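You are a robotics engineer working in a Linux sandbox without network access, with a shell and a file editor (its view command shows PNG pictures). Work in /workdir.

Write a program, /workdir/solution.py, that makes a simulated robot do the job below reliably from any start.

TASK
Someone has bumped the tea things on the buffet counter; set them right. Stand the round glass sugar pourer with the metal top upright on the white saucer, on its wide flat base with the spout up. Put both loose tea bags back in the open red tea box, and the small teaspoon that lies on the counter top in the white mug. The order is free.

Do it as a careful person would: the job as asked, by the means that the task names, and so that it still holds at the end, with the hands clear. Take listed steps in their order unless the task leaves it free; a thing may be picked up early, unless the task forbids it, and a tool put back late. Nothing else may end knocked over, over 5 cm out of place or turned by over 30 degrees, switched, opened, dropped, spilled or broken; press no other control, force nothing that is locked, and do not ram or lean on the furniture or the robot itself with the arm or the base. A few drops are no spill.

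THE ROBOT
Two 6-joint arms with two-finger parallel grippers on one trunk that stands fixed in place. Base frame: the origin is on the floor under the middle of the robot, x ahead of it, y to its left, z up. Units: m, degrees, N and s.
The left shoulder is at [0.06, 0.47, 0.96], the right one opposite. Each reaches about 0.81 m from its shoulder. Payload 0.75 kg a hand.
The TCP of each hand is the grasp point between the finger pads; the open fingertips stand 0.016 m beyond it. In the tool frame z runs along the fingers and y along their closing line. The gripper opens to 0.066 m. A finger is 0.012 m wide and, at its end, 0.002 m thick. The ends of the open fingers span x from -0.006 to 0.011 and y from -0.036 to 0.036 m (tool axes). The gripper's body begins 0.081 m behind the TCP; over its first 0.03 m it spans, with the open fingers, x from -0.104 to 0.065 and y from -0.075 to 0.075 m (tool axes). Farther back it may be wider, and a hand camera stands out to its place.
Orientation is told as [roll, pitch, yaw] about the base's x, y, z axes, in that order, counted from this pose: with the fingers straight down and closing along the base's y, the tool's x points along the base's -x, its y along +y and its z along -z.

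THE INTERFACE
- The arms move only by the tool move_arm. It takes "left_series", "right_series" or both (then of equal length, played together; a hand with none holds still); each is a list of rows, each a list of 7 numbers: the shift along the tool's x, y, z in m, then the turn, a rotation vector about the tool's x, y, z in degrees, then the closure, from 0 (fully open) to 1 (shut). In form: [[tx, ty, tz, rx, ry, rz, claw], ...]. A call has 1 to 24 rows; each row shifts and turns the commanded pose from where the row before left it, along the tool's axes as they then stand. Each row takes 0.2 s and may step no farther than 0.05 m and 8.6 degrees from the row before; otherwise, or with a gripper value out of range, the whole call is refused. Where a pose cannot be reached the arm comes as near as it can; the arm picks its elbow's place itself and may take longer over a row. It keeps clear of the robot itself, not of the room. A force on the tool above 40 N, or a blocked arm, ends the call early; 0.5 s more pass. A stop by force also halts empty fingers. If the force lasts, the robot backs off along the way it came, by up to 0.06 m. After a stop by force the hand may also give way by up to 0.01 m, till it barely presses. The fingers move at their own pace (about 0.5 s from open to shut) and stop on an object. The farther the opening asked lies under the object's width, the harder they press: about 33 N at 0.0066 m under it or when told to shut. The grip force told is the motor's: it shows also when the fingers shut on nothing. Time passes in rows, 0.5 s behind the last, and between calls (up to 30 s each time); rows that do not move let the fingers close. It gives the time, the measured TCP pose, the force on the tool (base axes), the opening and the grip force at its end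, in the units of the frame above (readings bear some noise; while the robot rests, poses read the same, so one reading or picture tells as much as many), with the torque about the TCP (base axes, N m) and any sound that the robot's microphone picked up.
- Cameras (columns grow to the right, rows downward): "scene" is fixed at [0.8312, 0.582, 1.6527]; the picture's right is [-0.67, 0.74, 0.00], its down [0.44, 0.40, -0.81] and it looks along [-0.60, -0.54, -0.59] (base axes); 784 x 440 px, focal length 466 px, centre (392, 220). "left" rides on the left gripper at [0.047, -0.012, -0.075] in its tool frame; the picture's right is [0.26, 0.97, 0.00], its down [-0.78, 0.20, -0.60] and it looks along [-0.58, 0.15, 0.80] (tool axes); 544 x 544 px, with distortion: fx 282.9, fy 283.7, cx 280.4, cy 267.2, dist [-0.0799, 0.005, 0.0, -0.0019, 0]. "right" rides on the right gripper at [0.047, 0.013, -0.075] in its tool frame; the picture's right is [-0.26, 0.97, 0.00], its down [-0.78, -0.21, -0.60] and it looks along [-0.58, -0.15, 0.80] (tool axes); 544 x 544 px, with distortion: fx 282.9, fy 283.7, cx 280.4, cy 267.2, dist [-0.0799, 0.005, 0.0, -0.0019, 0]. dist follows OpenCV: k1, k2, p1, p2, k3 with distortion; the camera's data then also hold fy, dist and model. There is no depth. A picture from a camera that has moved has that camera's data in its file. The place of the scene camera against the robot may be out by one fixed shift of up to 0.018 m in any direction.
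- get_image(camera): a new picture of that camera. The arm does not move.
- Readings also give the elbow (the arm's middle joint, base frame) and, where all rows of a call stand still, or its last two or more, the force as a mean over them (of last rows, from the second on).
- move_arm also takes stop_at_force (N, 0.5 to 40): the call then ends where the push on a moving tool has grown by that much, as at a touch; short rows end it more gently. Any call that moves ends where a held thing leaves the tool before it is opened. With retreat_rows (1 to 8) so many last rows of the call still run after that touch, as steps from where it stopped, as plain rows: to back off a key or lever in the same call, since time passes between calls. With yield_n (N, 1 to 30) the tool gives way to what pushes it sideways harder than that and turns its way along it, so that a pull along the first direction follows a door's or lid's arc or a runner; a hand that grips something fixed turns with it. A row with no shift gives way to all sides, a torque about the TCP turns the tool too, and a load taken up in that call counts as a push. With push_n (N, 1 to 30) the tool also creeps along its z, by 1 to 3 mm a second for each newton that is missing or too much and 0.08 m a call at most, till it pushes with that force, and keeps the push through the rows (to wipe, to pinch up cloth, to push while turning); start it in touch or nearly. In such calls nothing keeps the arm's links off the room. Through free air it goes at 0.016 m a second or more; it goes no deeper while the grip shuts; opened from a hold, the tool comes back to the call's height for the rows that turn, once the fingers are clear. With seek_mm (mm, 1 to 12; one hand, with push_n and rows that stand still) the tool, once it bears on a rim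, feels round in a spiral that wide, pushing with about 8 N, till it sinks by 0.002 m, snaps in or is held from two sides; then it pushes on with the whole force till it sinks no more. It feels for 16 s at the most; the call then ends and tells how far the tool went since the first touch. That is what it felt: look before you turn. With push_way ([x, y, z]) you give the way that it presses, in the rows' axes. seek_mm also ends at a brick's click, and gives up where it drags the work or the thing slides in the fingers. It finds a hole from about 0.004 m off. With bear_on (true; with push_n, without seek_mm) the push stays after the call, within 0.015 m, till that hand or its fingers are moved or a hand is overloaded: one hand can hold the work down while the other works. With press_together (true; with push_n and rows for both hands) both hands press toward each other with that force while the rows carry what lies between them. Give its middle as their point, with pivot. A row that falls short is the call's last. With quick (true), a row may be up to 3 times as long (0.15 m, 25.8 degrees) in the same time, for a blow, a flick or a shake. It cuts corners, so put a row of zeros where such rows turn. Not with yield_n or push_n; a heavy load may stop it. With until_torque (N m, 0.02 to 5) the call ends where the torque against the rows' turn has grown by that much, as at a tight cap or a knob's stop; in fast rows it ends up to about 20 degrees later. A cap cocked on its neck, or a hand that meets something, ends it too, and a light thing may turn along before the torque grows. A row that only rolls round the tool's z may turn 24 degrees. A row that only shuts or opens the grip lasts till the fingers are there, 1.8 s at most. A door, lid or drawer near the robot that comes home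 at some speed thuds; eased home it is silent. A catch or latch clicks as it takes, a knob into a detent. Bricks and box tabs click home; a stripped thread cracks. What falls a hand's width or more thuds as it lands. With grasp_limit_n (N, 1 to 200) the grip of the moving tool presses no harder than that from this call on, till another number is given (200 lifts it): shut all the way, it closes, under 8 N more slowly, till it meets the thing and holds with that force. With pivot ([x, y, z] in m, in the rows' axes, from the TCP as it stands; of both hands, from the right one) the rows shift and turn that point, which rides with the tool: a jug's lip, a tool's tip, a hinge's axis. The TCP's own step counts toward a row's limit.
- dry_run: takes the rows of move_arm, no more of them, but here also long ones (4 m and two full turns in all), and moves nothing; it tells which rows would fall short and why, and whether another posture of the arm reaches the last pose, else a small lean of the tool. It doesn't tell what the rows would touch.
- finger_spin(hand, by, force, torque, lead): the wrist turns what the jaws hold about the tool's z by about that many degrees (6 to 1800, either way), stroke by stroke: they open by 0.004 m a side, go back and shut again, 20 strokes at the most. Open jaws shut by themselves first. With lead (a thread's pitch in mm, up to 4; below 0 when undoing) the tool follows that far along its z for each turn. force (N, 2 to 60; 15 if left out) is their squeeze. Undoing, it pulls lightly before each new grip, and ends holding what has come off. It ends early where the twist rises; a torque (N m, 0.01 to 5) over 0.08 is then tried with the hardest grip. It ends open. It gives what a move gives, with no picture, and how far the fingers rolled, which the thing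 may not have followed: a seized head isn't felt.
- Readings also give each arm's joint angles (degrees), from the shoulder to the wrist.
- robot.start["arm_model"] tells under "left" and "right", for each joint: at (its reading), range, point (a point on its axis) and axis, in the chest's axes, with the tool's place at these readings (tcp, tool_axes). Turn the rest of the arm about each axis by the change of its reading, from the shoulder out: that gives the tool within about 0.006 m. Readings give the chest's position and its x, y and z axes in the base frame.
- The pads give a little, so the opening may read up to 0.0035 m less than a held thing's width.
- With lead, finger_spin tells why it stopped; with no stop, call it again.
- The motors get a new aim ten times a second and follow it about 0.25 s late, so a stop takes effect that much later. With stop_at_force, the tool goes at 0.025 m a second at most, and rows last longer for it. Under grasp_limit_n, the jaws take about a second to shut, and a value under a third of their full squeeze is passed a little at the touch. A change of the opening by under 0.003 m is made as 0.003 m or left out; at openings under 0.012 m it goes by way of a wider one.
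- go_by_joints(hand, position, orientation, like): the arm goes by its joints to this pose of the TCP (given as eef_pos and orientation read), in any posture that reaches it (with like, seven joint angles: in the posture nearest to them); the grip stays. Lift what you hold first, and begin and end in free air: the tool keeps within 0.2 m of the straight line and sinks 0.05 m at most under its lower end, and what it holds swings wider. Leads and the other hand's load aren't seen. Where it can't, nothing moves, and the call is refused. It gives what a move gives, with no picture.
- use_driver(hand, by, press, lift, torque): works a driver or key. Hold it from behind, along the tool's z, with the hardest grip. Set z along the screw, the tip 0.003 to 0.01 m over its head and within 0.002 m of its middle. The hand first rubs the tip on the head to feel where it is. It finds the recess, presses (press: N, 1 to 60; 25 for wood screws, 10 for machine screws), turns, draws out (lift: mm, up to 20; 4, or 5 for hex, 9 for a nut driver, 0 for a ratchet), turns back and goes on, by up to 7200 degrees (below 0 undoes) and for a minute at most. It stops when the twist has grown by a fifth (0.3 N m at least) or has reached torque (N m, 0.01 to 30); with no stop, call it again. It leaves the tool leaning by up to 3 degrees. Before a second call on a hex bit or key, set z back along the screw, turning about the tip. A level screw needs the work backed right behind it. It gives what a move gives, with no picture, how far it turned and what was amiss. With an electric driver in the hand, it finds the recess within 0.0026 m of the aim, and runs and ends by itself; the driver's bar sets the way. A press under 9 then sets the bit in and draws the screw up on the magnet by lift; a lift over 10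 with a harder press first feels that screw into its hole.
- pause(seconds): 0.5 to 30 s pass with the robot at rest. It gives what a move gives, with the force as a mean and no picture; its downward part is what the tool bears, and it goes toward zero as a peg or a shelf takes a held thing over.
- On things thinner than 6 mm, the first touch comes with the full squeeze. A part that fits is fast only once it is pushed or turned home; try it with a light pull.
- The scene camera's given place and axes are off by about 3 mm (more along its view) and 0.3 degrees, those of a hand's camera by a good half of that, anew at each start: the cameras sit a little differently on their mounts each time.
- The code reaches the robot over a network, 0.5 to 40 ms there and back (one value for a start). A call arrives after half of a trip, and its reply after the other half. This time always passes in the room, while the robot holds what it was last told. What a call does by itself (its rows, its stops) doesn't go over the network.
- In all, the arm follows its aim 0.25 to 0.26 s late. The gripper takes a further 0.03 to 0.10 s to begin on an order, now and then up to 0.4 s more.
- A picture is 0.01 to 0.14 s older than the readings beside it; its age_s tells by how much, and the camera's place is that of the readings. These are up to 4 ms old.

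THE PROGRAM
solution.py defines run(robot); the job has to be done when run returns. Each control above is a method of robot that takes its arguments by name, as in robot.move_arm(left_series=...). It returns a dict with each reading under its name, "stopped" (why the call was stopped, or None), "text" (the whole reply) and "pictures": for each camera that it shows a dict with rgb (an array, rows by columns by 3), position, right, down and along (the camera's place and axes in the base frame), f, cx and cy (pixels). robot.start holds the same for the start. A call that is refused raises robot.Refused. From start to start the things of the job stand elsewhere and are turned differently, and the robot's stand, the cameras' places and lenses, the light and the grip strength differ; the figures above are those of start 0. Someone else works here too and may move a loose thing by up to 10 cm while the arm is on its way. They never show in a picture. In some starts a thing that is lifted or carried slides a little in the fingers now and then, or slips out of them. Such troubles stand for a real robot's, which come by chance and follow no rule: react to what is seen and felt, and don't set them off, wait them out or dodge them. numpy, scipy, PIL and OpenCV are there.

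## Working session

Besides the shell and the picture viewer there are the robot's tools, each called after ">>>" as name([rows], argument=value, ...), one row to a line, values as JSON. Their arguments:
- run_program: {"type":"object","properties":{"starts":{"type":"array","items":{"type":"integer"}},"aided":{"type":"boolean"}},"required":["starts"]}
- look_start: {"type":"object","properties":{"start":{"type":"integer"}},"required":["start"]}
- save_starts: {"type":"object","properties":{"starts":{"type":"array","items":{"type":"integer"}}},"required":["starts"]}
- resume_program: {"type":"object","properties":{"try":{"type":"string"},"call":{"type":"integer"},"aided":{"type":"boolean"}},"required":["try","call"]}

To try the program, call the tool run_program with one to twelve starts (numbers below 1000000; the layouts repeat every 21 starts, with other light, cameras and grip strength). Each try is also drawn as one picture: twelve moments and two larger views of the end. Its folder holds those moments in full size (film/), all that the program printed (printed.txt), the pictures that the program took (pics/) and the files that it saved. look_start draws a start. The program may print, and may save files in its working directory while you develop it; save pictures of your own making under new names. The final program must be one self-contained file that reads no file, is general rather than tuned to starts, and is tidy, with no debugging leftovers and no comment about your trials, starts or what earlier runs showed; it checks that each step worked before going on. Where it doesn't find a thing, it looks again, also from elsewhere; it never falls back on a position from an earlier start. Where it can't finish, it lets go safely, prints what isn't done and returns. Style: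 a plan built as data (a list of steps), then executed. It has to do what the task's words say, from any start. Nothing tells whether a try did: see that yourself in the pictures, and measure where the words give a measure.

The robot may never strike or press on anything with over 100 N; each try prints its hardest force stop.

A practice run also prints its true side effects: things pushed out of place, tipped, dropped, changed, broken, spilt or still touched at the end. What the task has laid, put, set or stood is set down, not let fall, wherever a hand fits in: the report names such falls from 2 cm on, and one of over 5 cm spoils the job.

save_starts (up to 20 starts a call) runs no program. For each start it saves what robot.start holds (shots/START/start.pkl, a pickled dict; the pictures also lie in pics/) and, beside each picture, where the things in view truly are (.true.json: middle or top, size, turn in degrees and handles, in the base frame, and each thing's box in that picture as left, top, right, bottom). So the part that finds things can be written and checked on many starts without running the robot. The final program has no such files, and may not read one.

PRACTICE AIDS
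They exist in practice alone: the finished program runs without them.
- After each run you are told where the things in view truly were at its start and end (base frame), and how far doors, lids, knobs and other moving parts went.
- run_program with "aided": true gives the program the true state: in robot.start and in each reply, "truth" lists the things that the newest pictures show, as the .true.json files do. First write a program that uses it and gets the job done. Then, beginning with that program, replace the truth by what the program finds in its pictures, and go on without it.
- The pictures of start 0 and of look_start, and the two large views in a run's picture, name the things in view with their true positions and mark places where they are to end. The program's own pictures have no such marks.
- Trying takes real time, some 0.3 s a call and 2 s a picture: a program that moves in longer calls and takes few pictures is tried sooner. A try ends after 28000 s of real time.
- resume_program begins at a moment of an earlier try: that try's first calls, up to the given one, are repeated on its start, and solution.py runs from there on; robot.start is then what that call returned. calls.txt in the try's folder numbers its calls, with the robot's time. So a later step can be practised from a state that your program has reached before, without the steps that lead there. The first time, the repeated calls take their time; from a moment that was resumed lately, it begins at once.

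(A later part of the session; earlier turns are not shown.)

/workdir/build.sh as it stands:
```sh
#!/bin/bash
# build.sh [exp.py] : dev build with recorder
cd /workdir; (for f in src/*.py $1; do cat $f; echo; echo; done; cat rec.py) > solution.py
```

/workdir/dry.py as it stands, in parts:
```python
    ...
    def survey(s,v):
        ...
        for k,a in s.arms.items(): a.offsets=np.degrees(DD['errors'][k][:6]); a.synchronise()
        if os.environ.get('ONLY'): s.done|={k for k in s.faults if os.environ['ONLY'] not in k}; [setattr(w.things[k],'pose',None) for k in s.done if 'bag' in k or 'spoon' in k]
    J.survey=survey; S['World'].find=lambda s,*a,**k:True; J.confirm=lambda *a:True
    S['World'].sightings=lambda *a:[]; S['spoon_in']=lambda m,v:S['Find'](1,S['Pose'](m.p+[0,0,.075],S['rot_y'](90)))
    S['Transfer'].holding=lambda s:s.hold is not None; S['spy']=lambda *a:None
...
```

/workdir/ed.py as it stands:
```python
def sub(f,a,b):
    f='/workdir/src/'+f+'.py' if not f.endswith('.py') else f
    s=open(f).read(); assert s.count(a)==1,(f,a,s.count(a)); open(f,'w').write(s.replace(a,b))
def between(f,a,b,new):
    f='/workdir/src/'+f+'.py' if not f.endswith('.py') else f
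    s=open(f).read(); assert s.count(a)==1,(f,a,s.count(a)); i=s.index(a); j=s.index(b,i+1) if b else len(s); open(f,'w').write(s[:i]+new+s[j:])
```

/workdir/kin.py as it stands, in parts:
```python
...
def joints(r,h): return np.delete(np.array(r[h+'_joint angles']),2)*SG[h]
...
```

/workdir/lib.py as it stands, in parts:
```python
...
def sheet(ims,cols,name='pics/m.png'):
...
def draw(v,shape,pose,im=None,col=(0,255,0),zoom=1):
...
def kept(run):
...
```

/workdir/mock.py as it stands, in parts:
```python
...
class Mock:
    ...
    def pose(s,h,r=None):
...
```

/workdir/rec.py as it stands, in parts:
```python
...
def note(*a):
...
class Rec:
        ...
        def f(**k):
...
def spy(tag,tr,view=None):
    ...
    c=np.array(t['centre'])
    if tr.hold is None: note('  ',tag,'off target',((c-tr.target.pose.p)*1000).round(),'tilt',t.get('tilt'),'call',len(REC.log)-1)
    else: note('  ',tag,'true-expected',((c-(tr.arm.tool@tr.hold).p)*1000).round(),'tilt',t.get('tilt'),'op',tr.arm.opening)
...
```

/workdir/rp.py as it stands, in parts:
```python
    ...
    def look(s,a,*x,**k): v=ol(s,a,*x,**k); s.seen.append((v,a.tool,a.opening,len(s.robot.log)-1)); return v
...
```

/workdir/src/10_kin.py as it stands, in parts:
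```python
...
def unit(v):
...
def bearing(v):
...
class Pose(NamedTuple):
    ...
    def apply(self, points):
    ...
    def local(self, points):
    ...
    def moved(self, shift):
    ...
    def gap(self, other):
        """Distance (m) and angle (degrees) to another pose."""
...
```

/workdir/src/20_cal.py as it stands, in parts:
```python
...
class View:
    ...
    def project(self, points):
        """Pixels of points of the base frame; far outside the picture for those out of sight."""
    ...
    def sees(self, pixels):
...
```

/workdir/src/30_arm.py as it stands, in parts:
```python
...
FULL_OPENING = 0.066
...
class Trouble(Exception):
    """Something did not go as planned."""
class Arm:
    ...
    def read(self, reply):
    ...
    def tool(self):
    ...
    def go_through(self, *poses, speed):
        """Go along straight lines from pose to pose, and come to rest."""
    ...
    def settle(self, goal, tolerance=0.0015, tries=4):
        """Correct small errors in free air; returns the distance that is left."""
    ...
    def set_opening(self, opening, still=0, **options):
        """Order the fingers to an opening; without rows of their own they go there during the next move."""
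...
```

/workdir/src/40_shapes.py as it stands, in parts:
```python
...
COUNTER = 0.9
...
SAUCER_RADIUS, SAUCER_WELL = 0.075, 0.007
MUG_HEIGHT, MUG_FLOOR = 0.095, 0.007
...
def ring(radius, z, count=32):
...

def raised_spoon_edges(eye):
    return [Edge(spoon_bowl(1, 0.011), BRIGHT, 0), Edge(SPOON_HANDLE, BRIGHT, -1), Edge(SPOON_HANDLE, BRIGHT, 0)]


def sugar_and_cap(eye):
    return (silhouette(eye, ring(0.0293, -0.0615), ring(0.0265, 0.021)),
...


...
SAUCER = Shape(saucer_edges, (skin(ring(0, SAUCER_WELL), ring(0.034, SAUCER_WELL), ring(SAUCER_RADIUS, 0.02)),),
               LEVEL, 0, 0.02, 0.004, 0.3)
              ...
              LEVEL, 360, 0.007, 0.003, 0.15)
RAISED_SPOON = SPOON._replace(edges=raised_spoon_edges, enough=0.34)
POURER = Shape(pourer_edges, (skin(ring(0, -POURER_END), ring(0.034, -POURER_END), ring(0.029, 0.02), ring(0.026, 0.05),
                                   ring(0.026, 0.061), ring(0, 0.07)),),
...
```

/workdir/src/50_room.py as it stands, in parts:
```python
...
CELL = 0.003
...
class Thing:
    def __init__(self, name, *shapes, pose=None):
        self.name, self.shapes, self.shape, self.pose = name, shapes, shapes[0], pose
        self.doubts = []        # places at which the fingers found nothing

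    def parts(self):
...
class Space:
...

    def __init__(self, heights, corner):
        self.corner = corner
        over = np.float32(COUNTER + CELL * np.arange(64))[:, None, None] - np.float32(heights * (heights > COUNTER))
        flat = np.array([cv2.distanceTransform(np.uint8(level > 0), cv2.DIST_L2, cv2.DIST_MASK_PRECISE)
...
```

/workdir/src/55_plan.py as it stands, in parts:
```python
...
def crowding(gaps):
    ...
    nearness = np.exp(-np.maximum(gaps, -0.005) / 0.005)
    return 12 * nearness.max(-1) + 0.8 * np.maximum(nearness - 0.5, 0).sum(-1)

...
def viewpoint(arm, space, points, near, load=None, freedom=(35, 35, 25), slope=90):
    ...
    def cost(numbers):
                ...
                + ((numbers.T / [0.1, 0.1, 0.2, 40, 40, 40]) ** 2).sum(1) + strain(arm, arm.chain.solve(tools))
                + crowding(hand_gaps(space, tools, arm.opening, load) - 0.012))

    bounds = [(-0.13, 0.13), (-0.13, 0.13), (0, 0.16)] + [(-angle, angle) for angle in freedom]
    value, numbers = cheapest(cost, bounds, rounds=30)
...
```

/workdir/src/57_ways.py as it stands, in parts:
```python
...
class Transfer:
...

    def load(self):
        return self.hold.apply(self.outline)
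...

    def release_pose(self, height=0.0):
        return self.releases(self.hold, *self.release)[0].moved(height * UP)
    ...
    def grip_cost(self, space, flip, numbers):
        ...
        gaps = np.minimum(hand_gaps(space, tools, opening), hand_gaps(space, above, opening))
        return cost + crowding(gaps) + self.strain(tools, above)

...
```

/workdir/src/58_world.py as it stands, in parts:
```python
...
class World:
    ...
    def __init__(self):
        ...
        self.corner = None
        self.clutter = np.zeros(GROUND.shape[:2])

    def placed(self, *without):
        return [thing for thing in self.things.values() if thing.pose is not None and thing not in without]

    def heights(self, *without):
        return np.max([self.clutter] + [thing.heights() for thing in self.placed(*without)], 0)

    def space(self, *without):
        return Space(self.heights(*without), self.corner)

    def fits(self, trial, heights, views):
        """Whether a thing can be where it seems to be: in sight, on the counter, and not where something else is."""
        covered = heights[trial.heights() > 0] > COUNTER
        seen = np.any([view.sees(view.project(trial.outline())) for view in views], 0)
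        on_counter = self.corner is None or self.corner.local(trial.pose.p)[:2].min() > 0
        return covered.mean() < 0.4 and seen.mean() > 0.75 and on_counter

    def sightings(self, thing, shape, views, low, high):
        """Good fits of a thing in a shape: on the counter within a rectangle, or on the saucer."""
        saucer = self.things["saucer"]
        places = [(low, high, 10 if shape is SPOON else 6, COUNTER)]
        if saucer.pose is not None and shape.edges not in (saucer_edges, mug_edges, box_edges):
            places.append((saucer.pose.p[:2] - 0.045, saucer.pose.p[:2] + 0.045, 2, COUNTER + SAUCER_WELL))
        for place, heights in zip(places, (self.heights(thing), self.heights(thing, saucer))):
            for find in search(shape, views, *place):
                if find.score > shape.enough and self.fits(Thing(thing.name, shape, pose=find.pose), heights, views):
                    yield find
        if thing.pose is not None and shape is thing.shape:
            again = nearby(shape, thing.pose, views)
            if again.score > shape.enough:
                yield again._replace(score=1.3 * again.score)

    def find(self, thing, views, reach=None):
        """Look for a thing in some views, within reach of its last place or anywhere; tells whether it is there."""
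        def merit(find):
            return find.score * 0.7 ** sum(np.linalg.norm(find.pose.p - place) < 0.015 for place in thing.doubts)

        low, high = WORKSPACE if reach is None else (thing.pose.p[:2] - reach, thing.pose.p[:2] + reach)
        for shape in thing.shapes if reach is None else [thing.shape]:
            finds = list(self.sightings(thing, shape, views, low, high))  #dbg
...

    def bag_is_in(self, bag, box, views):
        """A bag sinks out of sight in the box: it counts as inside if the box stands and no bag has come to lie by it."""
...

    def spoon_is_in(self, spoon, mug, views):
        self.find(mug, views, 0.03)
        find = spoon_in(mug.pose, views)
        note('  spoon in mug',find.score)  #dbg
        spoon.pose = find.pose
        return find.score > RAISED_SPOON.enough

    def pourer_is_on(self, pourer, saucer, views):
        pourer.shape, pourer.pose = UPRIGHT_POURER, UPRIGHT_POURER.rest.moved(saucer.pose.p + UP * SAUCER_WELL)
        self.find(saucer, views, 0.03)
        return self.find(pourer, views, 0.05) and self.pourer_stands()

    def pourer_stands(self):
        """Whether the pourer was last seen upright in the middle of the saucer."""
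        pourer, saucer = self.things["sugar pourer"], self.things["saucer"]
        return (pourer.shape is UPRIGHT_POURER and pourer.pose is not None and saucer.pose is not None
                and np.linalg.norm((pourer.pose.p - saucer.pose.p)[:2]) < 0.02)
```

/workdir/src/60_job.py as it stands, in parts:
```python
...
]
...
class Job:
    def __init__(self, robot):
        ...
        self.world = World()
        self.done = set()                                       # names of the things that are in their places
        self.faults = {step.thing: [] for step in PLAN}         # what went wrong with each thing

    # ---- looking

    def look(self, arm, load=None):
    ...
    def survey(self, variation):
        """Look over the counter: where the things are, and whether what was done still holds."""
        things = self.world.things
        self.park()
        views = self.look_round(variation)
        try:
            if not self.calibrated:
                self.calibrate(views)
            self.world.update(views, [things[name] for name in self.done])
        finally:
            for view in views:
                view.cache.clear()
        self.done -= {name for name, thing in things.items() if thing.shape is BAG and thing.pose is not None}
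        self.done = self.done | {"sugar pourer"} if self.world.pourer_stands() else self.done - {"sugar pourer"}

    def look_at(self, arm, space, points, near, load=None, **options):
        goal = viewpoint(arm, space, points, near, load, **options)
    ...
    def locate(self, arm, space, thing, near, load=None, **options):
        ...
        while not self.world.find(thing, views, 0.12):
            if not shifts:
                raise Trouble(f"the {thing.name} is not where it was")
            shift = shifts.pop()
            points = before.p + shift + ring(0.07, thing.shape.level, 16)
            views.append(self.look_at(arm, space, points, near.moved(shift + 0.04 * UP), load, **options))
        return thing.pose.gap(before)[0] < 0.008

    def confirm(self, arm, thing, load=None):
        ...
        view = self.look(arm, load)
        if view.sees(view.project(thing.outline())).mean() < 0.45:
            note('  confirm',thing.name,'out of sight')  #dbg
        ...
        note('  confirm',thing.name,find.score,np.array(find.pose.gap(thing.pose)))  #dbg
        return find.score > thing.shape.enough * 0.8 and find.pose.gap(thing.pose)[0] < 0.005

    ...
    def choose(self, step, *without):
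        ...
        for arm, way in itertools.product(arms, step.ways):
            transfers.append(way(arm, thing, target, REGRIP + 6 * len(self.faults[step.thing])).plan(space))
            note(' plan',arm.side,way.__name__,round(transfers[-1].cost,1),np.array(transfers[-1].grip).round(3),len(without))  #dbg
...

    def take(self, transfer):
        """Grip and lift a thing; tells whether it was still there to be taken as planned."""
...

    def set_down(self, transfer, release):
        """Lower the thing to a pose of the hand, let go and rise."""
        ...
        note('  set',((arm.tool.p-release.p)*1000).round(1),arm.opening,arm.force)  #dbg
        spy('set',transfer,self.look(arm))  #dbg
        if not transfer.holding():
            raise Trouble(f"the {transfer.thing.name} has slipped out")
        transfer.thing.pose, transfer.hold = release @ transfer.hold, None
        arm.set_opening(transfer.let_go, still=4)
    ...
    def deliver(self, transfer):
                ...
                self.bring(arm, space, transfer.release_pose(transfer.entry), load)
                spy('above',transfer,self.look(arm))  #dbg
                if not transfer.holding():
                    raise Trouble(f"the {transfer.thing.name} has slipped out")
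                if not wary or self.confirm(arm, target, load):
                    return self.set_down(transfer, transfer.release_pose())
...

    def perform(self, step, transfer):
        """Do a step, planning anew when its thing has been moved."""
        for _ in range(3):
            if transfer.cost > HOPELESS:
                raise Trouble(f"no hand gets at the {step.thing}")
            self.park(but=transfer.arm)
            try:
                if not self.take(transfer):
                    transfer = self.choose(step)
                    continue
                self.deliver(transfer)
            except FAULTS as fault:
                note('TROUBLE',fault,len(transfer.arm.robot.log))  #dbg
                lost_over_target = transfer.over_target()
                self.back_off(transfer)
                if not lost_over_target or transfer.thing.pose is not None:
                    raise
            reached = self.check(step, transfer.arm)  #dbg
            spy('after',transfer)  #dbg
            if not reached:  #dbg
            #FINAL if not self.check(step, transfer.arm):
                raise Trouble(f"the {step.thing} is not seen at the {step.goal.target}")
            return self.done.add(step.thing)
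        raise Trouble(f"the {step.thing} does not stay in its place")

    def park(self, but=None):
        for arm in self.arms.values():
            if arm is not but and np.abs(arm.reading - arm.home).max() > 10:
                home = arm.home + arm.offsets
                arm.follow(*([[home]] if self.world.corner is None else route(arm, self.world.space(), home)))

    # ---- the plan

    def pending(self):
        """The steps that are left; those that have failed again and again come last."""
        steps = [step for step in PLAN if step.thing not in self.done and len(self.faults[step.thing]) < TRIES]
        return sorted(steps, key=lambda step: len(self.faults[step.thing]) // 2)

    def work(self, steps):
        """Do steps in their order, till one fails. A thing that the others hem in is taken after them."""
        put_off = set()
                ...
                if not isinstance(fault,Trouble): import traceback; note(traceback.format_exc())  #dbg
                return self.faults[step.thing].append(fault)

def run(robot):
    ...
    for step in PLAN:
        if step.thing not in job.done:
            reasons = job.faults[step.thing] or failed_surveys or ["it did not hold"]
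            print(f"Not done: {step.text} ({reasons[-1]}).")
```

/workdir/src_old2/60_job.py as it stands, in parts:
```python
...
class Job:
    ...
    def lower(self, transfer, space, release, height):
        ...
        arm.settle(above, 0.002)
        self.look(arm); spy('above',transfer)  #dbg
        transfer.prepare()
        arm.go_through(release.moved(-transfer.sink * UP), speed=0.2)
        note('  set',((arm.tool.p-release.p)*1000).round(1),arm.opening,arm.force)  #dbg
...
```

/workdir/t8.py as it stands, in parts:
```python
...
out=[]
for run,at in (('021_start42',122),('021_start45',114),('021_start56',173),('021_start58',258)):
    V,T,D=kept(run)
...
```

```bash
cd /workdir && sed -n '/^stand the sugar pourer on the saucer 211/,/^stand the sugar pourer on the saucer 283/p' runs/021_start56/notes.txt | cut -c1-200; sed -n '/^put the teaspoon in the mug 84/,/FAULT/p' runs/021_start56/notes.txt | cut -c1-200; sed -n '/^put the teaspoon in the mug/,/^stand/p' runs/021_start42/notes.txt | cut -c1-200
```

```text
stand the sugar pourer on the saucer 211
 plan right PourerToSaucer 36.2 [  0.043 -25.958 -20.712   0.003  29.235   0.   ] 0
 plan left PourerToSaucer 23.5 [  0.043  59.9     3.507   0.008  37.786 180.   ] 0
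 plan right PourerToSaucer 36.2 [  0.043 -25.958 -20.712   0.003  29.235   0.   ] 1
 plan left PourerToSaucer 23.5 [  0.043  59.9     3.507   0.008  37.786 180.   ] 1
  find sugar pourer [0.4  0.31] (array([ 0.544, -0.051,  0.931]), 94) [0.0039 2.9991]
  confirm sugar pourer 0.2126 [0.0079 0.4028]
  find sugar pourer [0.41 0.36] (array([ 0.545, -0.057,  0.931]), 94) [0.0067 0.3908]
  down [ 0.2  0.2 -0.1] [ 6.  -3.   6.7] 51
  shut 0.058 6.0 [ 0.2  0.3 -2.5]
  swing 3.343 [  0.0308  -0.0066   0.0031 -55.7891  25.0724] elbow [52, 48, 52, 54, 52, 48]
  STOPPED call 229 stopped in row 2 (left hand): the held thing left the tool; the commanded pose is now the measured one
  TEXT 229 ['stopped in row 2 (left hand): the held thing left the tool; the commanded pose is now the measured one']
   lifted true-expected [-21.  -0. -36.] tilt 8 op 0.0
  release 1.1 [-71.213 -52.789] el 90
  viewpoint 11.4248 [-0.016  -0.0053  0.0088 -1.4683  2.2642  2.882 ]
  find saucer [0.49] (array([0.442, 0.025, 0.9  ]), 0) [0.0013 0.    ]
   above true-expected [ 85. -68. -44.] tilt 0 op 0.0
TROUBLE the sugar pourer has slipped out 241
  find saucer [0.7  0.54] (array([0.443, 0.025, 0.9  ]), 0) [0.0005 0.    ]
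  find sugar pourer [] None None
  find saucer [0.65 0.5 ] (array([0.442, 0.026, 0.9  ]), 0) [0.0005 0.    ]
  find sugar pourer [] None None
   after off target [ 84. -67.  67.] tilt 0 call 247
FAULT the sugar pourer is not seen at the saucer
  find saucer [0.77 0.59] (array([0.441, 0.027, 0.9  ]), 0) [0.0017 0.    ]
  find mug [0.64 0.49] (array([ 0.425, -0.188,  0.9  ]), -48) [0.0002 0.    ]
  find tea box [0.52 0.4 ] (array([0.529, 0.166, 0.9  ]), 3) [0.0001 0.0606]
  find sugar pourer [] None None
  find sugar pourer [0.17] (array([ 0.524, -0.044,  0.968]), 0) [0.1074 0.    ]
  find first tea bag [] None None
  find second tea bag [] None None
  find teaspoon [] None None
stand the sugar pourer on the saucer 283
put the teaspoon in the mug 84
 plan right SpoonToMug 9.9 [ -0.039   5.268   9.476   0.03  180.   ] 0
 plan left SpoonToMug 23.1 [ -0.014  43.016  12.638   0.03  180.   ] 0
  find teaspoon [0.45 0.34 0.23] (array([ 0.41 , -0.098,  0.9  ]), 179) [0.001  0.5922]
  MOVED teaspoon [ 12. -29.   0.] call 87
  confirm teaspoon 0.0151 [0.0039 1.3653]
  find teaspoon [0.18 0.15] (array([ 0.364, -0.118,  0.9  ]), 172) [0.0498 7.3558]
 plan right SpoonToMug 11.0 [ -0.036  22.242  12.453   0.02  180.   ] 0
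 plan left SpoonToMug 19.9 [ -0.041  34.635  13.936   0.027 180.   ] 0
  find teaspoon [0.22 0.17] (array([ 0.422, -0.127,  0.9  ]), 172) [0.0583 0.0264]
 plan right SpoonToMug 25.0 [  0.01   47.94    2.828   0.016 180.   ] 0
 plan left SpoonToMug 28.5 [  0.011  47.278  12.626   0.024 180.   ] 0
  find teaspoon [0.32 0.24 0.17] (array([ 0.423, -0.126,  0.9  ]), 173) [0.0009 1.126 ]
  confirm teaspoon 0.1776 [0.0018 1.4876]
  down [0.  0.6 1.1] [0.  2.6 6. ] 100
  shut 0.0043 24.2 [-0.4  0.6  3.6]
   lifted true-expected [-3.  5.  7.] tilt 11 op 0.0043
  release 128.8 [ -0.025  -0.024   0.016 164.58  -24.977  -2.871] el 113
TROUBLE the teaspoon needs another grip 106
  free place [ 0.4176 -0.0841  0.903 ] [ 0.4226 -0.1265  0.903 ] [ 0.0427 14.5738]
  set [0.2 0.2 0.2] 0.0043 [1.3 2.8 6.2]
   set true-expected [-4.  4.  8.] tilt 10 op 0.0043
FAULT the teaspoon needs another grip
put the teaspoon in the mug 95
 plan right SpoonToMug 4.8 [ -0.034  -8.765  10.534   0.03  180.   ] 0
  find teaspoon [0.42 0.32 0.23] (array([ 0.333, -0.111,  0.9  ]), -175) [0.0017 0.7445]
  confirm teaspoon 0.2696 [0.0031 2.417 ]
  down [0.4 1.2 2.8] [16.4 21.4  2.4] 61
  shut 0.007 21.7 [ 0.3 -1.  -0.4]
   lifted true-expected [5. 2. 7.] tilt 0 op 0.007
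  release 1.6 [ -0.012   0.004   0.004 168.455 -14.931  -1.763] el 113
  find mug [0.63 0.48] (array([ 0.35 , -0.207,  0.9  ]), 180) [0.0009 0.    ]
   above true-expected [1. 3. 0.] tilt 75 op 0.007
  confirm mug out of sight
  STOPPED call 117 stopped in row 13 (right hand): the held thing left the tool; the commanded pose is now the measured one
  TEXT 117 ['stopped in row 13 (right hand): the held thing left the tool; the commanded pose is now the measured one']
TROUBLE the right arm stopped: stopped in row 13 (right hand): the held thing left the tool; the commanded pose is now the measured one 118
  find mug [0.64 0.49] (array([ 0.35 , -0.207,  0.9  ]), 180) [0.0002 0.    ]
  spoon in mug 0.5382
   after off target [22. -8. 70.] tilt 108 call 122
stand the sugar pourer on the saucer 123
```

```bash
cd /workdir && set -- 0.02 0.03 39 30; sed -i -E "s/np.linspace\(\[-[0-9.]+, 0, 0\], \[[0-9.]+, 0, 0\], [0-9]+\)/np.linspace([-$1, 0, 0], [$2, 0, 0], 30)/; s/0:360:1.5, -[0-9]+:[0-9]+:[0-9]/0:360:1.5, -$3:$(($3+1)):2/; s/\.sum\(-1\)\), [0-9]+, axis=1\)/.sum(-1)), $4, axis=1)/" src/45_find.py; cat > t10.py <<'E'
from lib import *
ims=[]; out=[]
for run in ('021_start42','021_start45','021_start56','021_start58'):
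    V,T,D=kept(run); calls=sorted(V)
    for a,b in zip(calls,calls[1:]):
        v=V[b]
        if b==a+1 and v.opening>0.0005:
            name='saucer' if v.opening>.04 else 'mug' if v.opening>.004 else 'tea box'; sh={'saucer':SAUCER,'mug':MUG,'tea box':BOX}[name]
            t=Thing(name,sh,pose=T[name]); vis=v.sees(v.project(t.outline())).mean(); f=nearby(sh,t.pose,[v],.002)
            wrong=[nearby(sh,t.pose.moved(d),[v],.002) for d in np.r_[ring(.025,0,6)[:6],ring(.06,0,6)[:6]]]
            print(run[-2:],b,name,round(vis,2),round(f.score,2),round(f.pose.gap(t.pose)[0]*1000,1),np.round([w.score for w in wrong],2))
            im=draw(v,sh,f.pose); im[~v.free]//=2; cv2.putText(im,'%s %d'%(run[-2:],b),(5,25),0,.9,(0,255,0),2); ims.append(cv2.resize(im,None,fx=.55,fy=.55,interpolation=cv2.INTER_AREA))
sheet(ims,6)
E
python3 t10.py
```

```text
42 61 tea box 0.35 0.26 3.6 [0.05 0.   0.22 0.12 0.04 0.2  0.   0.06 0.03 0.   0.   0.03]
42 88 tea box 0.62 0.42 1.8 [0.1  0.13 0.21 0.07 0.08 0.29 0.05 0.06 0.02 0.07 0.05 0.03]
42 116 mug 0.0 0.0 0.5 [0.   0.   0.   0.   0.   0.   0.06 0.   0.   0.   0.   0.14]
42 146 saucer 0.33 0.41 0.8 [0.01 0.07 0.07 0.01 0.16 0.04 0.01 0.06 0.09 0.05 0.02 0.03]
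45 55 tea box 0.5 0.3 2.0 [0.17 0.11 0.12 0.13 0.   0.04 0.13 0.05 0.04 0.03 0.05 0.03]
45 79 tea box 0.27 0.25 2.3 [ 0.09  0.03  0.09  0.12  0.07  0.   -0.    0.    0.06  0.1   0.07  0.06]
45 108 mug 0.08 0.0 0.5 [ 0.09  0.04  0.03  0.    0.    0.05  0.06  0.01 -0.01  0.    0.    0.1 ]
45 136 saucer 0.19 0.4 0.5 [-0.01  0.07  0.01  0.07  0.08 -0.    0.03  0.03  0.01  0.04 -0.01  0.03]
56 53 tea box 0.73 0.43 2.1 [0.24 0.12 0.02 0.22 0.12 0.13 0.21 0.08 0.11 0.16 0.09 0.07]
56 77 tea box 0.69 0.42 2.5 [0.23 0.1  0.06 0.26 0.08 0.12 0.13 0.09 0.11 0.2  0.08 0.07]
56 167 mug 0.0 0.0 0.5 [0. 0. 0. 0. 0. 0. 0. 0. 0. 0. 0. 0.]
56 305 saucer 0.22 0.4 1.3 [ 0.12  0.06  0.04  0.08  0.11 -0.01  0.01 -0.01  0.02  0.    0.02  0.02]
58 143 tea box 0.04 0.0 0.5 [0.18 0.03 0.07 0.   0.   0.   0.17 0.04 0.01 0.   0.   0.  ]
58 225 tea box 0.08 0.2 1.6 [0.13 0.   0.   0.   0.02 0.02 0.08 0.   0.   0.01 0.04 0.01]
58 252 mug 0.0 0.0 0.5 [-0.01  0.    0.    0.    0.    0.    0.    0.01  0.    0.    0.    0.  ]
58 344 saucer 0.63 0.2 0.5 [0.02 0.09 0.12 0.05 0.01 0.   0.09 0.06 0.06 0.02 0.05 0.  ]
```

View /workdir/pics/m.png

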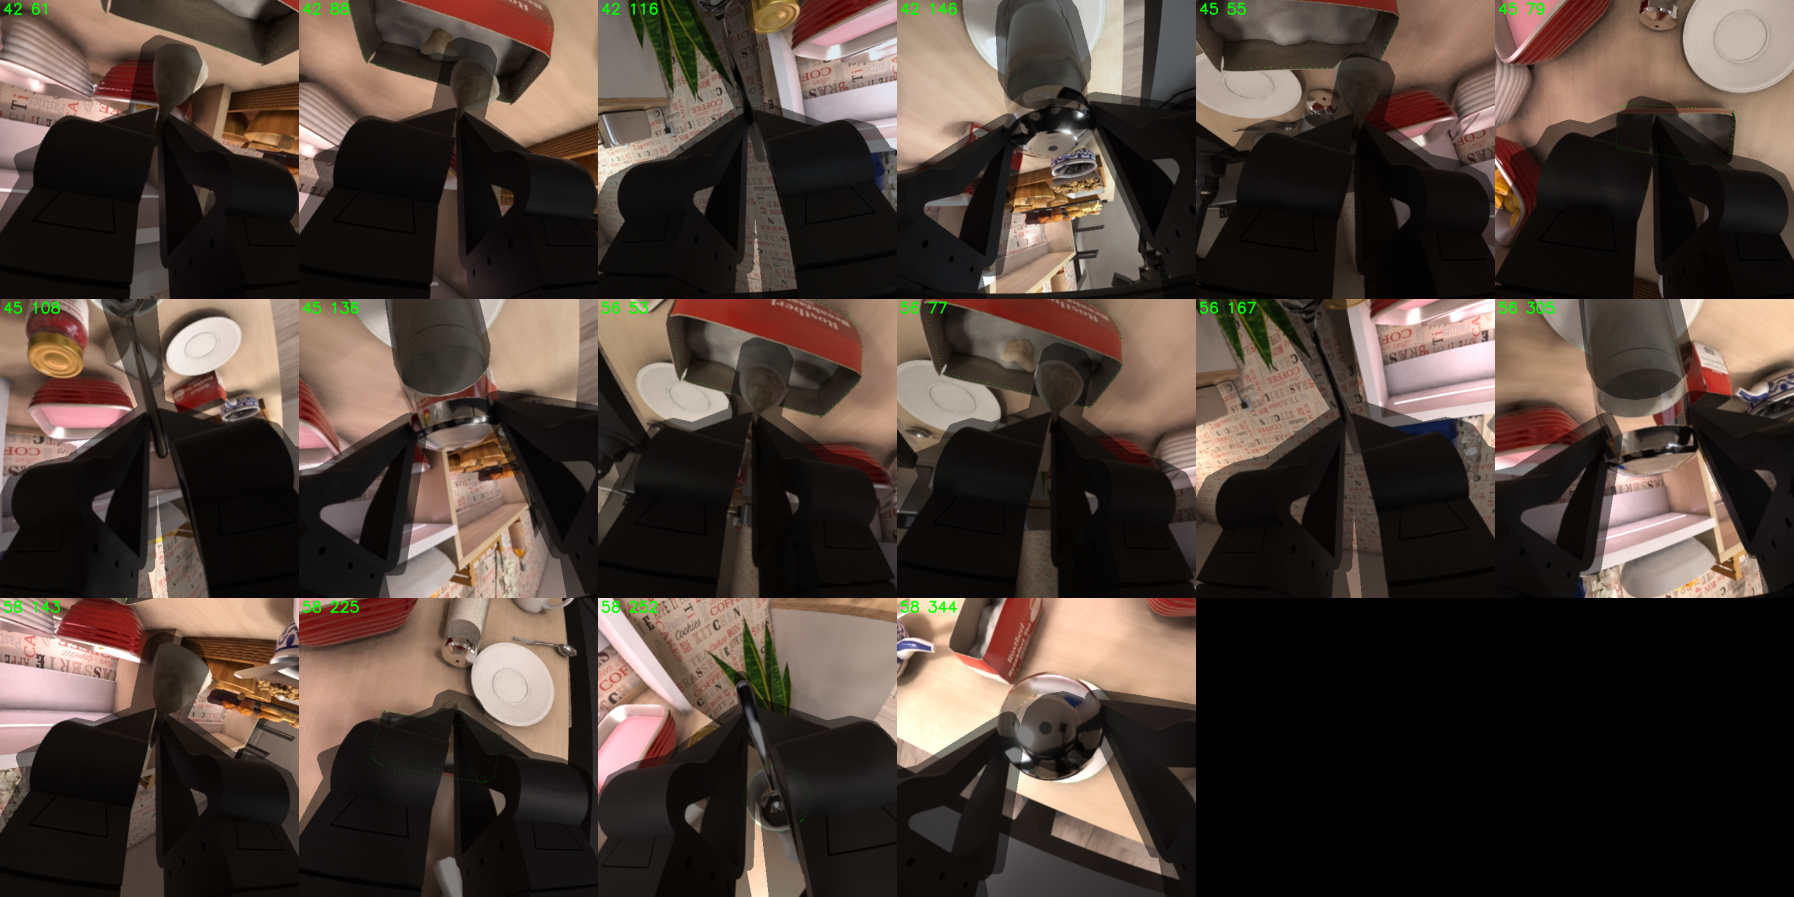

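```bash
cd /workdir && sed -n '/^put the second tea bag in the tea box 150/,/FAULT/p' runs/021_start58/notes.txt | grep "tea box" | cut -c1-160; grep "find tea box" runs/021_start58/notes.txt | cut -c1-160; cat > t11.py <<'E'
from lib import *
V,T,D=kept('021_start58'); print([c for c in V if 140<c<170]); ims=[]
for c in (149,164):
    v=V[c]; f=nearby(BOX,T['tea box'],[v]); print(f.score,f.pose.p); im=draw(v,BOX,f.pose); im[~v.free]//=2; ims.append(im)
sheet(ims,2)
E
python3 t11.py
```

```text
put the second tea bag in the tea box 150
  find tea box [] None None
  find tea box [0.34] (array([0.527, 0.135, 0.9  ]), 0) None
  find tea box [0.5  0.39] (array([0.527, 0.134, 0.9  ]), 0) [0.0019 0.2481]
  find tea box [0.5  0.39] (array([0.527, 0.134, 0.9  ]), 0) [0.0002 0.0664]
  find tea box [0.36 0.29] (array([0.548, 0.126, 0.9  ]), -1) [0.0224 1.0356]
  find tea box [0.54 0.42] (array([0.549, 0.128, 0.9  ]), -1) [0.002  0.0579]
  find tea box [0.52 0.4 ] (array([0.549, 0.127, 0.9  ]), -1) [0.001  0.0926]
  find tea box [] None None
  find tea box [0.49 0.38] (array([0.549, 0.126, 0.9  ]), -1) [0.0018 0.1256]
  find tea box [0.47 0.36] (array([0.55 , 0.126, 0.9  ]), -1) [0.0017 0.2928]
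  find tea box [0.53 0.4 ] (array([0.552, 0.127, 0.9  ]), -2) [0.0019 1.346 ]
  find tea box [0.46 0.36] (array([0.548, 0.126, 0.9  ]), -1) [0.0036 1.5207]
  find tea box [0.48 0.37] (array([0.549, 0.126, 0.9  ]), -1) [0.0009 0.1196]
[142, 143, 145, 149, 152, 154, 161, 164]
0.4031340751164776 [0.5495 0.1271 0.9   ]
0.1820261069377668 [0.5512 0.1254 0.9   ]
```

View /workdir/pics/m.png

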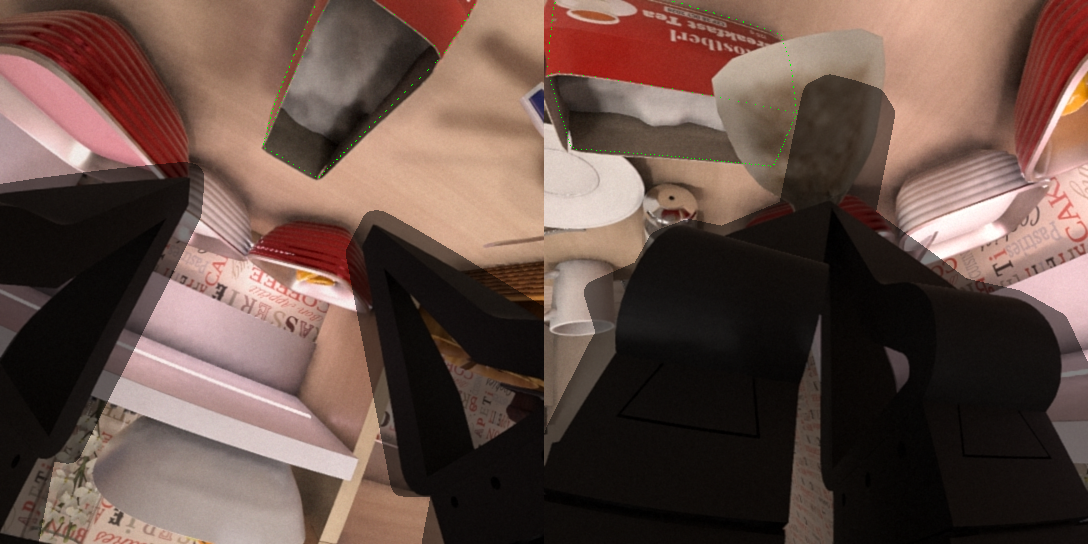

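```bash
cd /workdir && python3 - <<'E'
from ed import *
sub('55_plan','0.8 * np.maximum(nearness','0.5 * np.maximum(nearness')
between('40_shapes','def raised_spoon_edges','def sugar_and_cap','')
sub('40_shapes','RAISED_SPOON = SPOON._replace(edges=raised_spoon_edges, enough=0.34)\n','')
sub('50_room','''        self.doubts = []        # places at which the fingers found nothing
''','''        self.done = False       # whether it is where it belongs
        self.faults = []        # what went wrong with it
        self.doubts = []        # places at which it seemed to be but wasn't found
        self.bad_grips = []     # poses from which the hand could not take it
''')
sub('50_room','''    def __init__(self, heights, corner):
        self.corner = corner
''','''    def __init__(self, heights, clutter, corner):
        self.corner = corner
        self.bare = away((clutter > COUNTER + 0.02) | (corner.local(GROUND)[..., :2].min(-1) < 0))
''')
s=open('src/50_room.py').read().rstrip('\n')+'''

    def risk(self, points):
        """From 0 to 1, how bad it is to lose a thing at some points: over the food or beyond the counter's edge."""
        cells = (points[..., :2] - AREA_LOW) / CELL
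        return np.exp(-ndimage.map_coordinates(self.bare, np.moveaxis(cells, -1, 0), order=1, mode="nearest") / 0.03)
'''
open('src/50_room.py','w').write(s)
sub('55_plan','''                + crowding(hand_gaps(space, tools, arm.opening, load) - 0.012))
''','''                + crowding(hand_gaps(space, tools, arm.opening, load) - 0.012)
                + (0 if load is None else 5 * space.risk(tools.apply(load).mean(1))))
''')
between('58_world','        self.clutter = np.zeros(GROUND.shape[:2])\n\n    def placed','    def bag_is_in','''        self.clutter = np.zeros(GROUND.shape[:2])
        self.fixtures = self.clutter    # the clutter as it was when no thing was missing

    def placed(self, *without):
        return [thing for thing in self.things.values() if thing.pose is not None and thing not in without]

    def heights(self, base, *without):
        return np.max([base] + [thing.heights() for thing in self.placed(*without)], 0)

    def space(self, *without):
        return Space(self.heights(self.clutter, *without), self.clutter, self.corner)

    def fits(self, shape, find, others, views):
        """Whether a thing can be where it seems to be: in sight, on the counter, and not where something else is."""
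        trial = Thing("", shape, pose=find.pose)
        heights = others if find.score > 1.6 * shape.enough else np.maximum(others, self.fixtures)
        covered = heights[trial.heights() > 0] > COUNTER
        seen = np.any([view.sees(view.project(trial.outline())) for view in views], 0)
        on_counter = self.corner is None or self.corner.local(trial.pose.p)[:2].min() > 0
        return covered.mean() < 0.4 and seen.mean() > 0.75 and on_counter

    def sightings(self, thing, shape, views, low, high, least=1.0):
        """Good fits of a thing in a shape: on the counter within a rectangle, or on the saucer."""
        saucer = self.things["saucer"]
        places = [((low, high, 10 if shape is SPOON else 6, COUNTER), [thing])]
        if saucer.pose is not None and shape.edges not in (saucer_edges, mug_edges, box_edges):
            middle = saucer.pose.p[:2]
            places.append(((middle - 0.06, middle + 0.06, 2, COUNTER + SAUCER_WELL), [thing, saucer]))
        for place, without in places:
            others = self.heights(0 * self.clutter, *without)
            for find in search(shape, views, *place):
                if find.score > least * shape.enough and self.fits(shape, find, others, views):
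                    yield find
        if thing.pose is not None and shape is thing.shape:
            again = nearby(shape, thing.pose, views)
            if again.score > shape.enough * (0.75 if again.pose.gap(thing.pose)[0] < 0.005 else 1):
                yield again._replace(score=1.3 * again.score)

    def find(self, thing, views, reach=None, least=1.0):
        """Look for a thing in some views, within reach of its last place or anywhere; tells whether it is there."""
        low, high = WORKSPACE if reach is None else (thing.pose.p[:2] - reach, thing.pose.p[:2] + reach)
        best = 0, None, None
        for shape in thing.shapes if reach is None else [thing.shape]:
            for find in self.sightings(thing, shape, views, low, high, least) if best[0] < 1.2 else ():
                doubts = sum(np.linalg.norm(find.pose.p - place) < 0.015 for place in thing.doubts)
                best = max(best, (find.score / shape.enough * 0.7 ** doubts, shape, find.pose), key=lambda fit: fit[0])
        merit, shape, pose = best
        note('  find',thing.name,round(merit,2),'' if not merit else (pose.p.round(3),int(bearing(pose.R[:,2 if shape is POURER else 0]))),'' if not merit or thing.pose is None else np.array(pose.gap(thing.pose)))  #dbg
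        if merit:
            stayed = reach is not None and pose.gap(thing.pose)[1] < 1
            thing.shape, thing.pose = shape, with_ear(pose, views) if shape is MUG and not stayed else pose
        return merit > 0

    def update(self, views):
        """Find the things and the free space anew, and see what is done. Things in the box or mug needn't show."""
        spoon, mug, pourer = (self.things[name] for name in ("teaspoon", "mug", "sugar pourer"))
        for thing in sorted(self.things.values(), key=lambda thing: thing.done and thing.shape is BAG):
            if thing is not spoon and not self.find(thing, views, least=1.0 if thing.done else 0.72):
                thing.pose = None
            if thing.shape is BAG and thing.pose is not None:
                thing.done = False
        if not self.placed():
            raise Trouble("none of the things is to be seen")
        pourer.done = self.pourer_stands()
        spoon.done = spoon.done or bool(spoon.faults) and mug.pose is not None and self.spoon_is_in(spoon, mug, views)
        self.corner = counter_corner(views, self.placed())
        self.clutter = clutter_heights(views, self.placed(), self.corner)
        if all(thing.done or thing.pose is not None for thing in self.things.values() if thing is not spoon):
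            self.fixtures = self.clutter
        if not spoon.done and not self.find(spoon, views, least=0.85):
            spoon.pose = None

''')
between('58_world','    def spoon_is_in','    def pourer_is_on','''    def spoon_is_in(self, spoon, mug, views):
        """Whether a view from close above the mug shows the spoon's handle in it."""
        self.find(mug, views, 0.03)
        rim = mug.pose.apply(ring(0.04, MUG_HEIGHT))
        for view in views:
            ray = view.pose.p - rim.mean(0)
            if view.sees(view.project(rim)).mean() > 0.7 and np.linalg.norm(ray) < 0.3 and unit(ray)[2] > 0.5:
                find = spoon_in(nearby(MUG, mug.pose, [view]).pose, view)
                note('  spoon in mug',find.score)  #dbg
                if find.score > 0.33:
                    spoon.pose = find.pose
                    return True
        return False

''')
sub('58_world','[:2]) < 0.02)','[:2]) < 0.015)')

j='60_job'
between(j,'        self.done = set()  ','\n    # ---- looking','')
between(j,'        things = self.world.things\n        self.park()','    def look_at','''        self.park()
        views = self.look_round(variation)
        try:
            if not self.calibrated:
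                self.calibrate(views)
            self.world.update(views)
        finally:
            for view in views:
                view.cache.clear()

''')
sub(j,'''            if not shifts:
''','''            if not shifts:
                thing.doubts.append(before.p)
''')
sub(j,'''        return thing.pose.gap(before)[0] < 0.008
''','''        distance, angle = thing.pose.gap(before)
        return distance < 0.008 and angle < 6
''')
sub(j,'.mean() < 0.45:','.mean() < 0.18:')
sub(j,'thing.shape.enough * 0.8 and find.pose.gap(thing.pose)[0] < 0.005','thing.shape.enough * 0.65 and find.pose.gap(thing.pose)[0] < 0.005')
sub(j,'REGRIP + 6 * len(self.faults[step.thing])','REGRIP + 6 * len(thing.faults)')
between(j,'    def take(self','    def set_down','''    def approach(self, transfer):
        """Bring the open hand over a thing; tells whether that is still there to be taken as planned."""
        arm, thing, space = transfer.arm, transfer.thing, self.world.space(transfer.thing)
        for wary in (True, False):
            arm.set_opening(FULL_OPENING)
            if not self.locate(arm, space, thing, transfer.grip_pose(0.06)):
                return False
            arm.set_opening(transfer.grips(*transfer.grip)[1])
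            self.bring(arm, space, transfer.grip_pose(transfer.hover))
            if not wary or self.confirm(arm, thing):
                return True

    def take(self, transfer, deeper):
        """Go down to a thing, grip it and lift it; tells whether the fingers caught it."""
        arm, thing, height = transfer.arm, transfer.thing, transfer.clearance - deeper
        arm.go_through(transfer.grip_pose(0.012), speed=0.25)
        arm.settle(transfer.grip_pose(0.012))
        arm.go_through(transfer.grip_pose(height), speed=0.12)
        note('  down',((arm.tool.p-transfer.grip_pose().p)*1000).round(1),arm.force,int(arm.joints[2]))  #dbg
        if transfer.height() > 0.0055:
            thing.bad_grips.append(transfer.grip_pose())
            raise Trouble(f"something holds the hand up over the {thing.name}")
        if transfer.height() > transfer.clearance + 0.0012:
            height -= transfer.height() - transfer.clearance - 0.0005
            arm.go_through(transfer.grip_pose(height), speed=0.1)
        transfer.close(height)
        note('  shut',arm.opening,arm.reply[arm.side+'_finger_force'],((arm.tool.p-transfer.grip_pose().p)*1000).round(1))  #dbg
        if not transfer.holding():
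            self.let_go(transfer)
            return False
        transfer.lift(self.world.space(thing))
        spy('lifted',transfer)  #dbg
        transfer.feel()
        return True

''')
sub(j,'''        spy('set',transfer,self.look(arm))  #dbg
        if not transfer.holding():
            raise Trouble(f"the {transfer.thing.name} has slipped out")
''','''        spy('set',transfer,self.look(arm))  #dbg
        transfer.feel()
''')
sub(j,'''                spy('above',transfer,self.look(arm))  #dbg
                if not transfer.holding():
                    raise Trouble(f"the {transfer.thing.name} has slipped out")
''','''                spy('above',transfer)  #dbg
                transfer.feel()
''')
between(j,'    def perform','    def park','''    def perform(self, step, transfer):
        """Do a step, planning anew when its thing has been moved or missed."""
        thing, misses = transfer.thing, 0
        for _ in range(7):
            if transfer.cost > HOPELESS:
                raise Trouble(f"no hand gets at the {thing.name}")
            self.park(but=transfer.arm)
            try:
                if not self.approach(transfer):
                    transfer = self.choose(step)
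                    continue
                if not self.take(transfer, 0.0015 * misses):
                    misses += 1
                    if misses == 3:
                        break
                    transfer = self.choose(step)
                    continue
                self.deliver(transfer)
            except FAULTS as fault:
                note('TROUBLE',fault,len(transfer.arm.robot.log))  #dbg
                lost_over_target = transfer.over_target()
                self.back_off(transfer)
                if not lost_over_target or thing.pose is not None:
                    raise
            thing.done = self.check(step, transfer.arm)
            spy('after',transfer)  #dbg
            if not thing.done:
                raise Trouble(f"the {thing.name} is not seen at the {step.goal.target}")
            return
        thing.doubts.append(thing.pose.p)
        thing.bad_grips.append(transfer.grip_pose())
        raise Trouble(f"the fingers do not catch the {thing.name}")

''')
between(j,'        steps = [step for step in PLAN if step.thing not in self.done','\n    def work','''        things = self.world.things
        steps = [step for step in PLAN if not things[step.thing].done and len(things[step.thing].faults) < TRIES]
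        return sorted(steps, key=lambda step: len(things[step.thing].faults) // 2)
''')
sub(j,'return self.faults[step.thing].append(fault)','return self.world.things[step.thing].faults.append(fault)')
sub(j,'''        if step.thing not in job.done:
            reasons = job.faults[step.thing] or failed_surveys''','''        thing = job.world.things[step.thing]
        if not thing.done:
            reasons = thing.faults or failed_surveys''')
w='57_ways'
sub(w,'''    def load(self):''','''    def feel(self):
        if not self.holding():
            raise Trouble(f"the {self.thing.name} has slipped out")

    def load(self):''')
sub(w,'''    def release_pose(self''','''    def height(self):
        """How far the hand is over its grip."""
        grip = self.grip_pose()
        return (self.arm.tool.p - grip.p) @ way_in(grip)

    def release_pose(self''')
sub(w,'''        return cost + crowding(gaps) + self.strain(tools, above)''','''        for bad in self.thing.bad_grips:
            cost = cost + 12 * np.exp(-((tools.R - bad.R) ** 2).sum((-1, -2)) / 0.4 - ((tools.p - bad.p) ** 2).sum(-1) / 0.002)
        return cost + crowding(gaps) + self.strain(tools, above)''')
sub('/workdir/rec.py',"((c-tr.target.pose.p)*1000).round(),","((c-next((np.array(u['centre']) for u in REC.log[-1][2]['truth'] if u['name']==tr.target.name!='mug'),tr.target.pose.p))*1000).round(),")
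sub('/workdir/dry.py',"if os.environ.get('ONLY'): s.done|={k for k in s.faults if os.environ['ONLY'] not in k}; [setattr(w.things[k],'pose',None) for k in s.done if 'bag' in k or 'spoon' in k]","""for st in S['PLAN']:
            if os.environ.get('ONLY','') not in st.thing:
                w.things[st.thing].done=True
                if 'pourer' not in st.thing: w.things[st.thing].pose=None""")
sub('/workdir/dry.py',"S['spoon_in']=lambda m,v:S['Find'](1,S['Pose'](m.p+[0,0,.075],S['rot_y'](90)))","S['World'].spoon_is_in=lambda s,sp,m,v:not setattr(sp,'pose',S['Pose'](m.pose.p+[0,0,.075],S['rot_y'](90)))")
E
./build.sh; rm /tmp/clut1*.pkl; export OMP_NUM_THREADS=1 OPENBLAS_NUM_THREADS=1; (python3 dry.py 21 22 23 24 25 26 27 28 29 30 31 > /tmp/d1.txt 2>&1 & python3 dry.py 32 33 34 35 36 37 38 39 40 41 > /tmp/d2.txt 2>&1; wait); python3 dsum.py /tmp/d1.txt /tmp/d2.txt
```

```text
Still running in the background as job /tmp/bash_jobs.1000/d3ca81ac5d31 (pid 2628).
```

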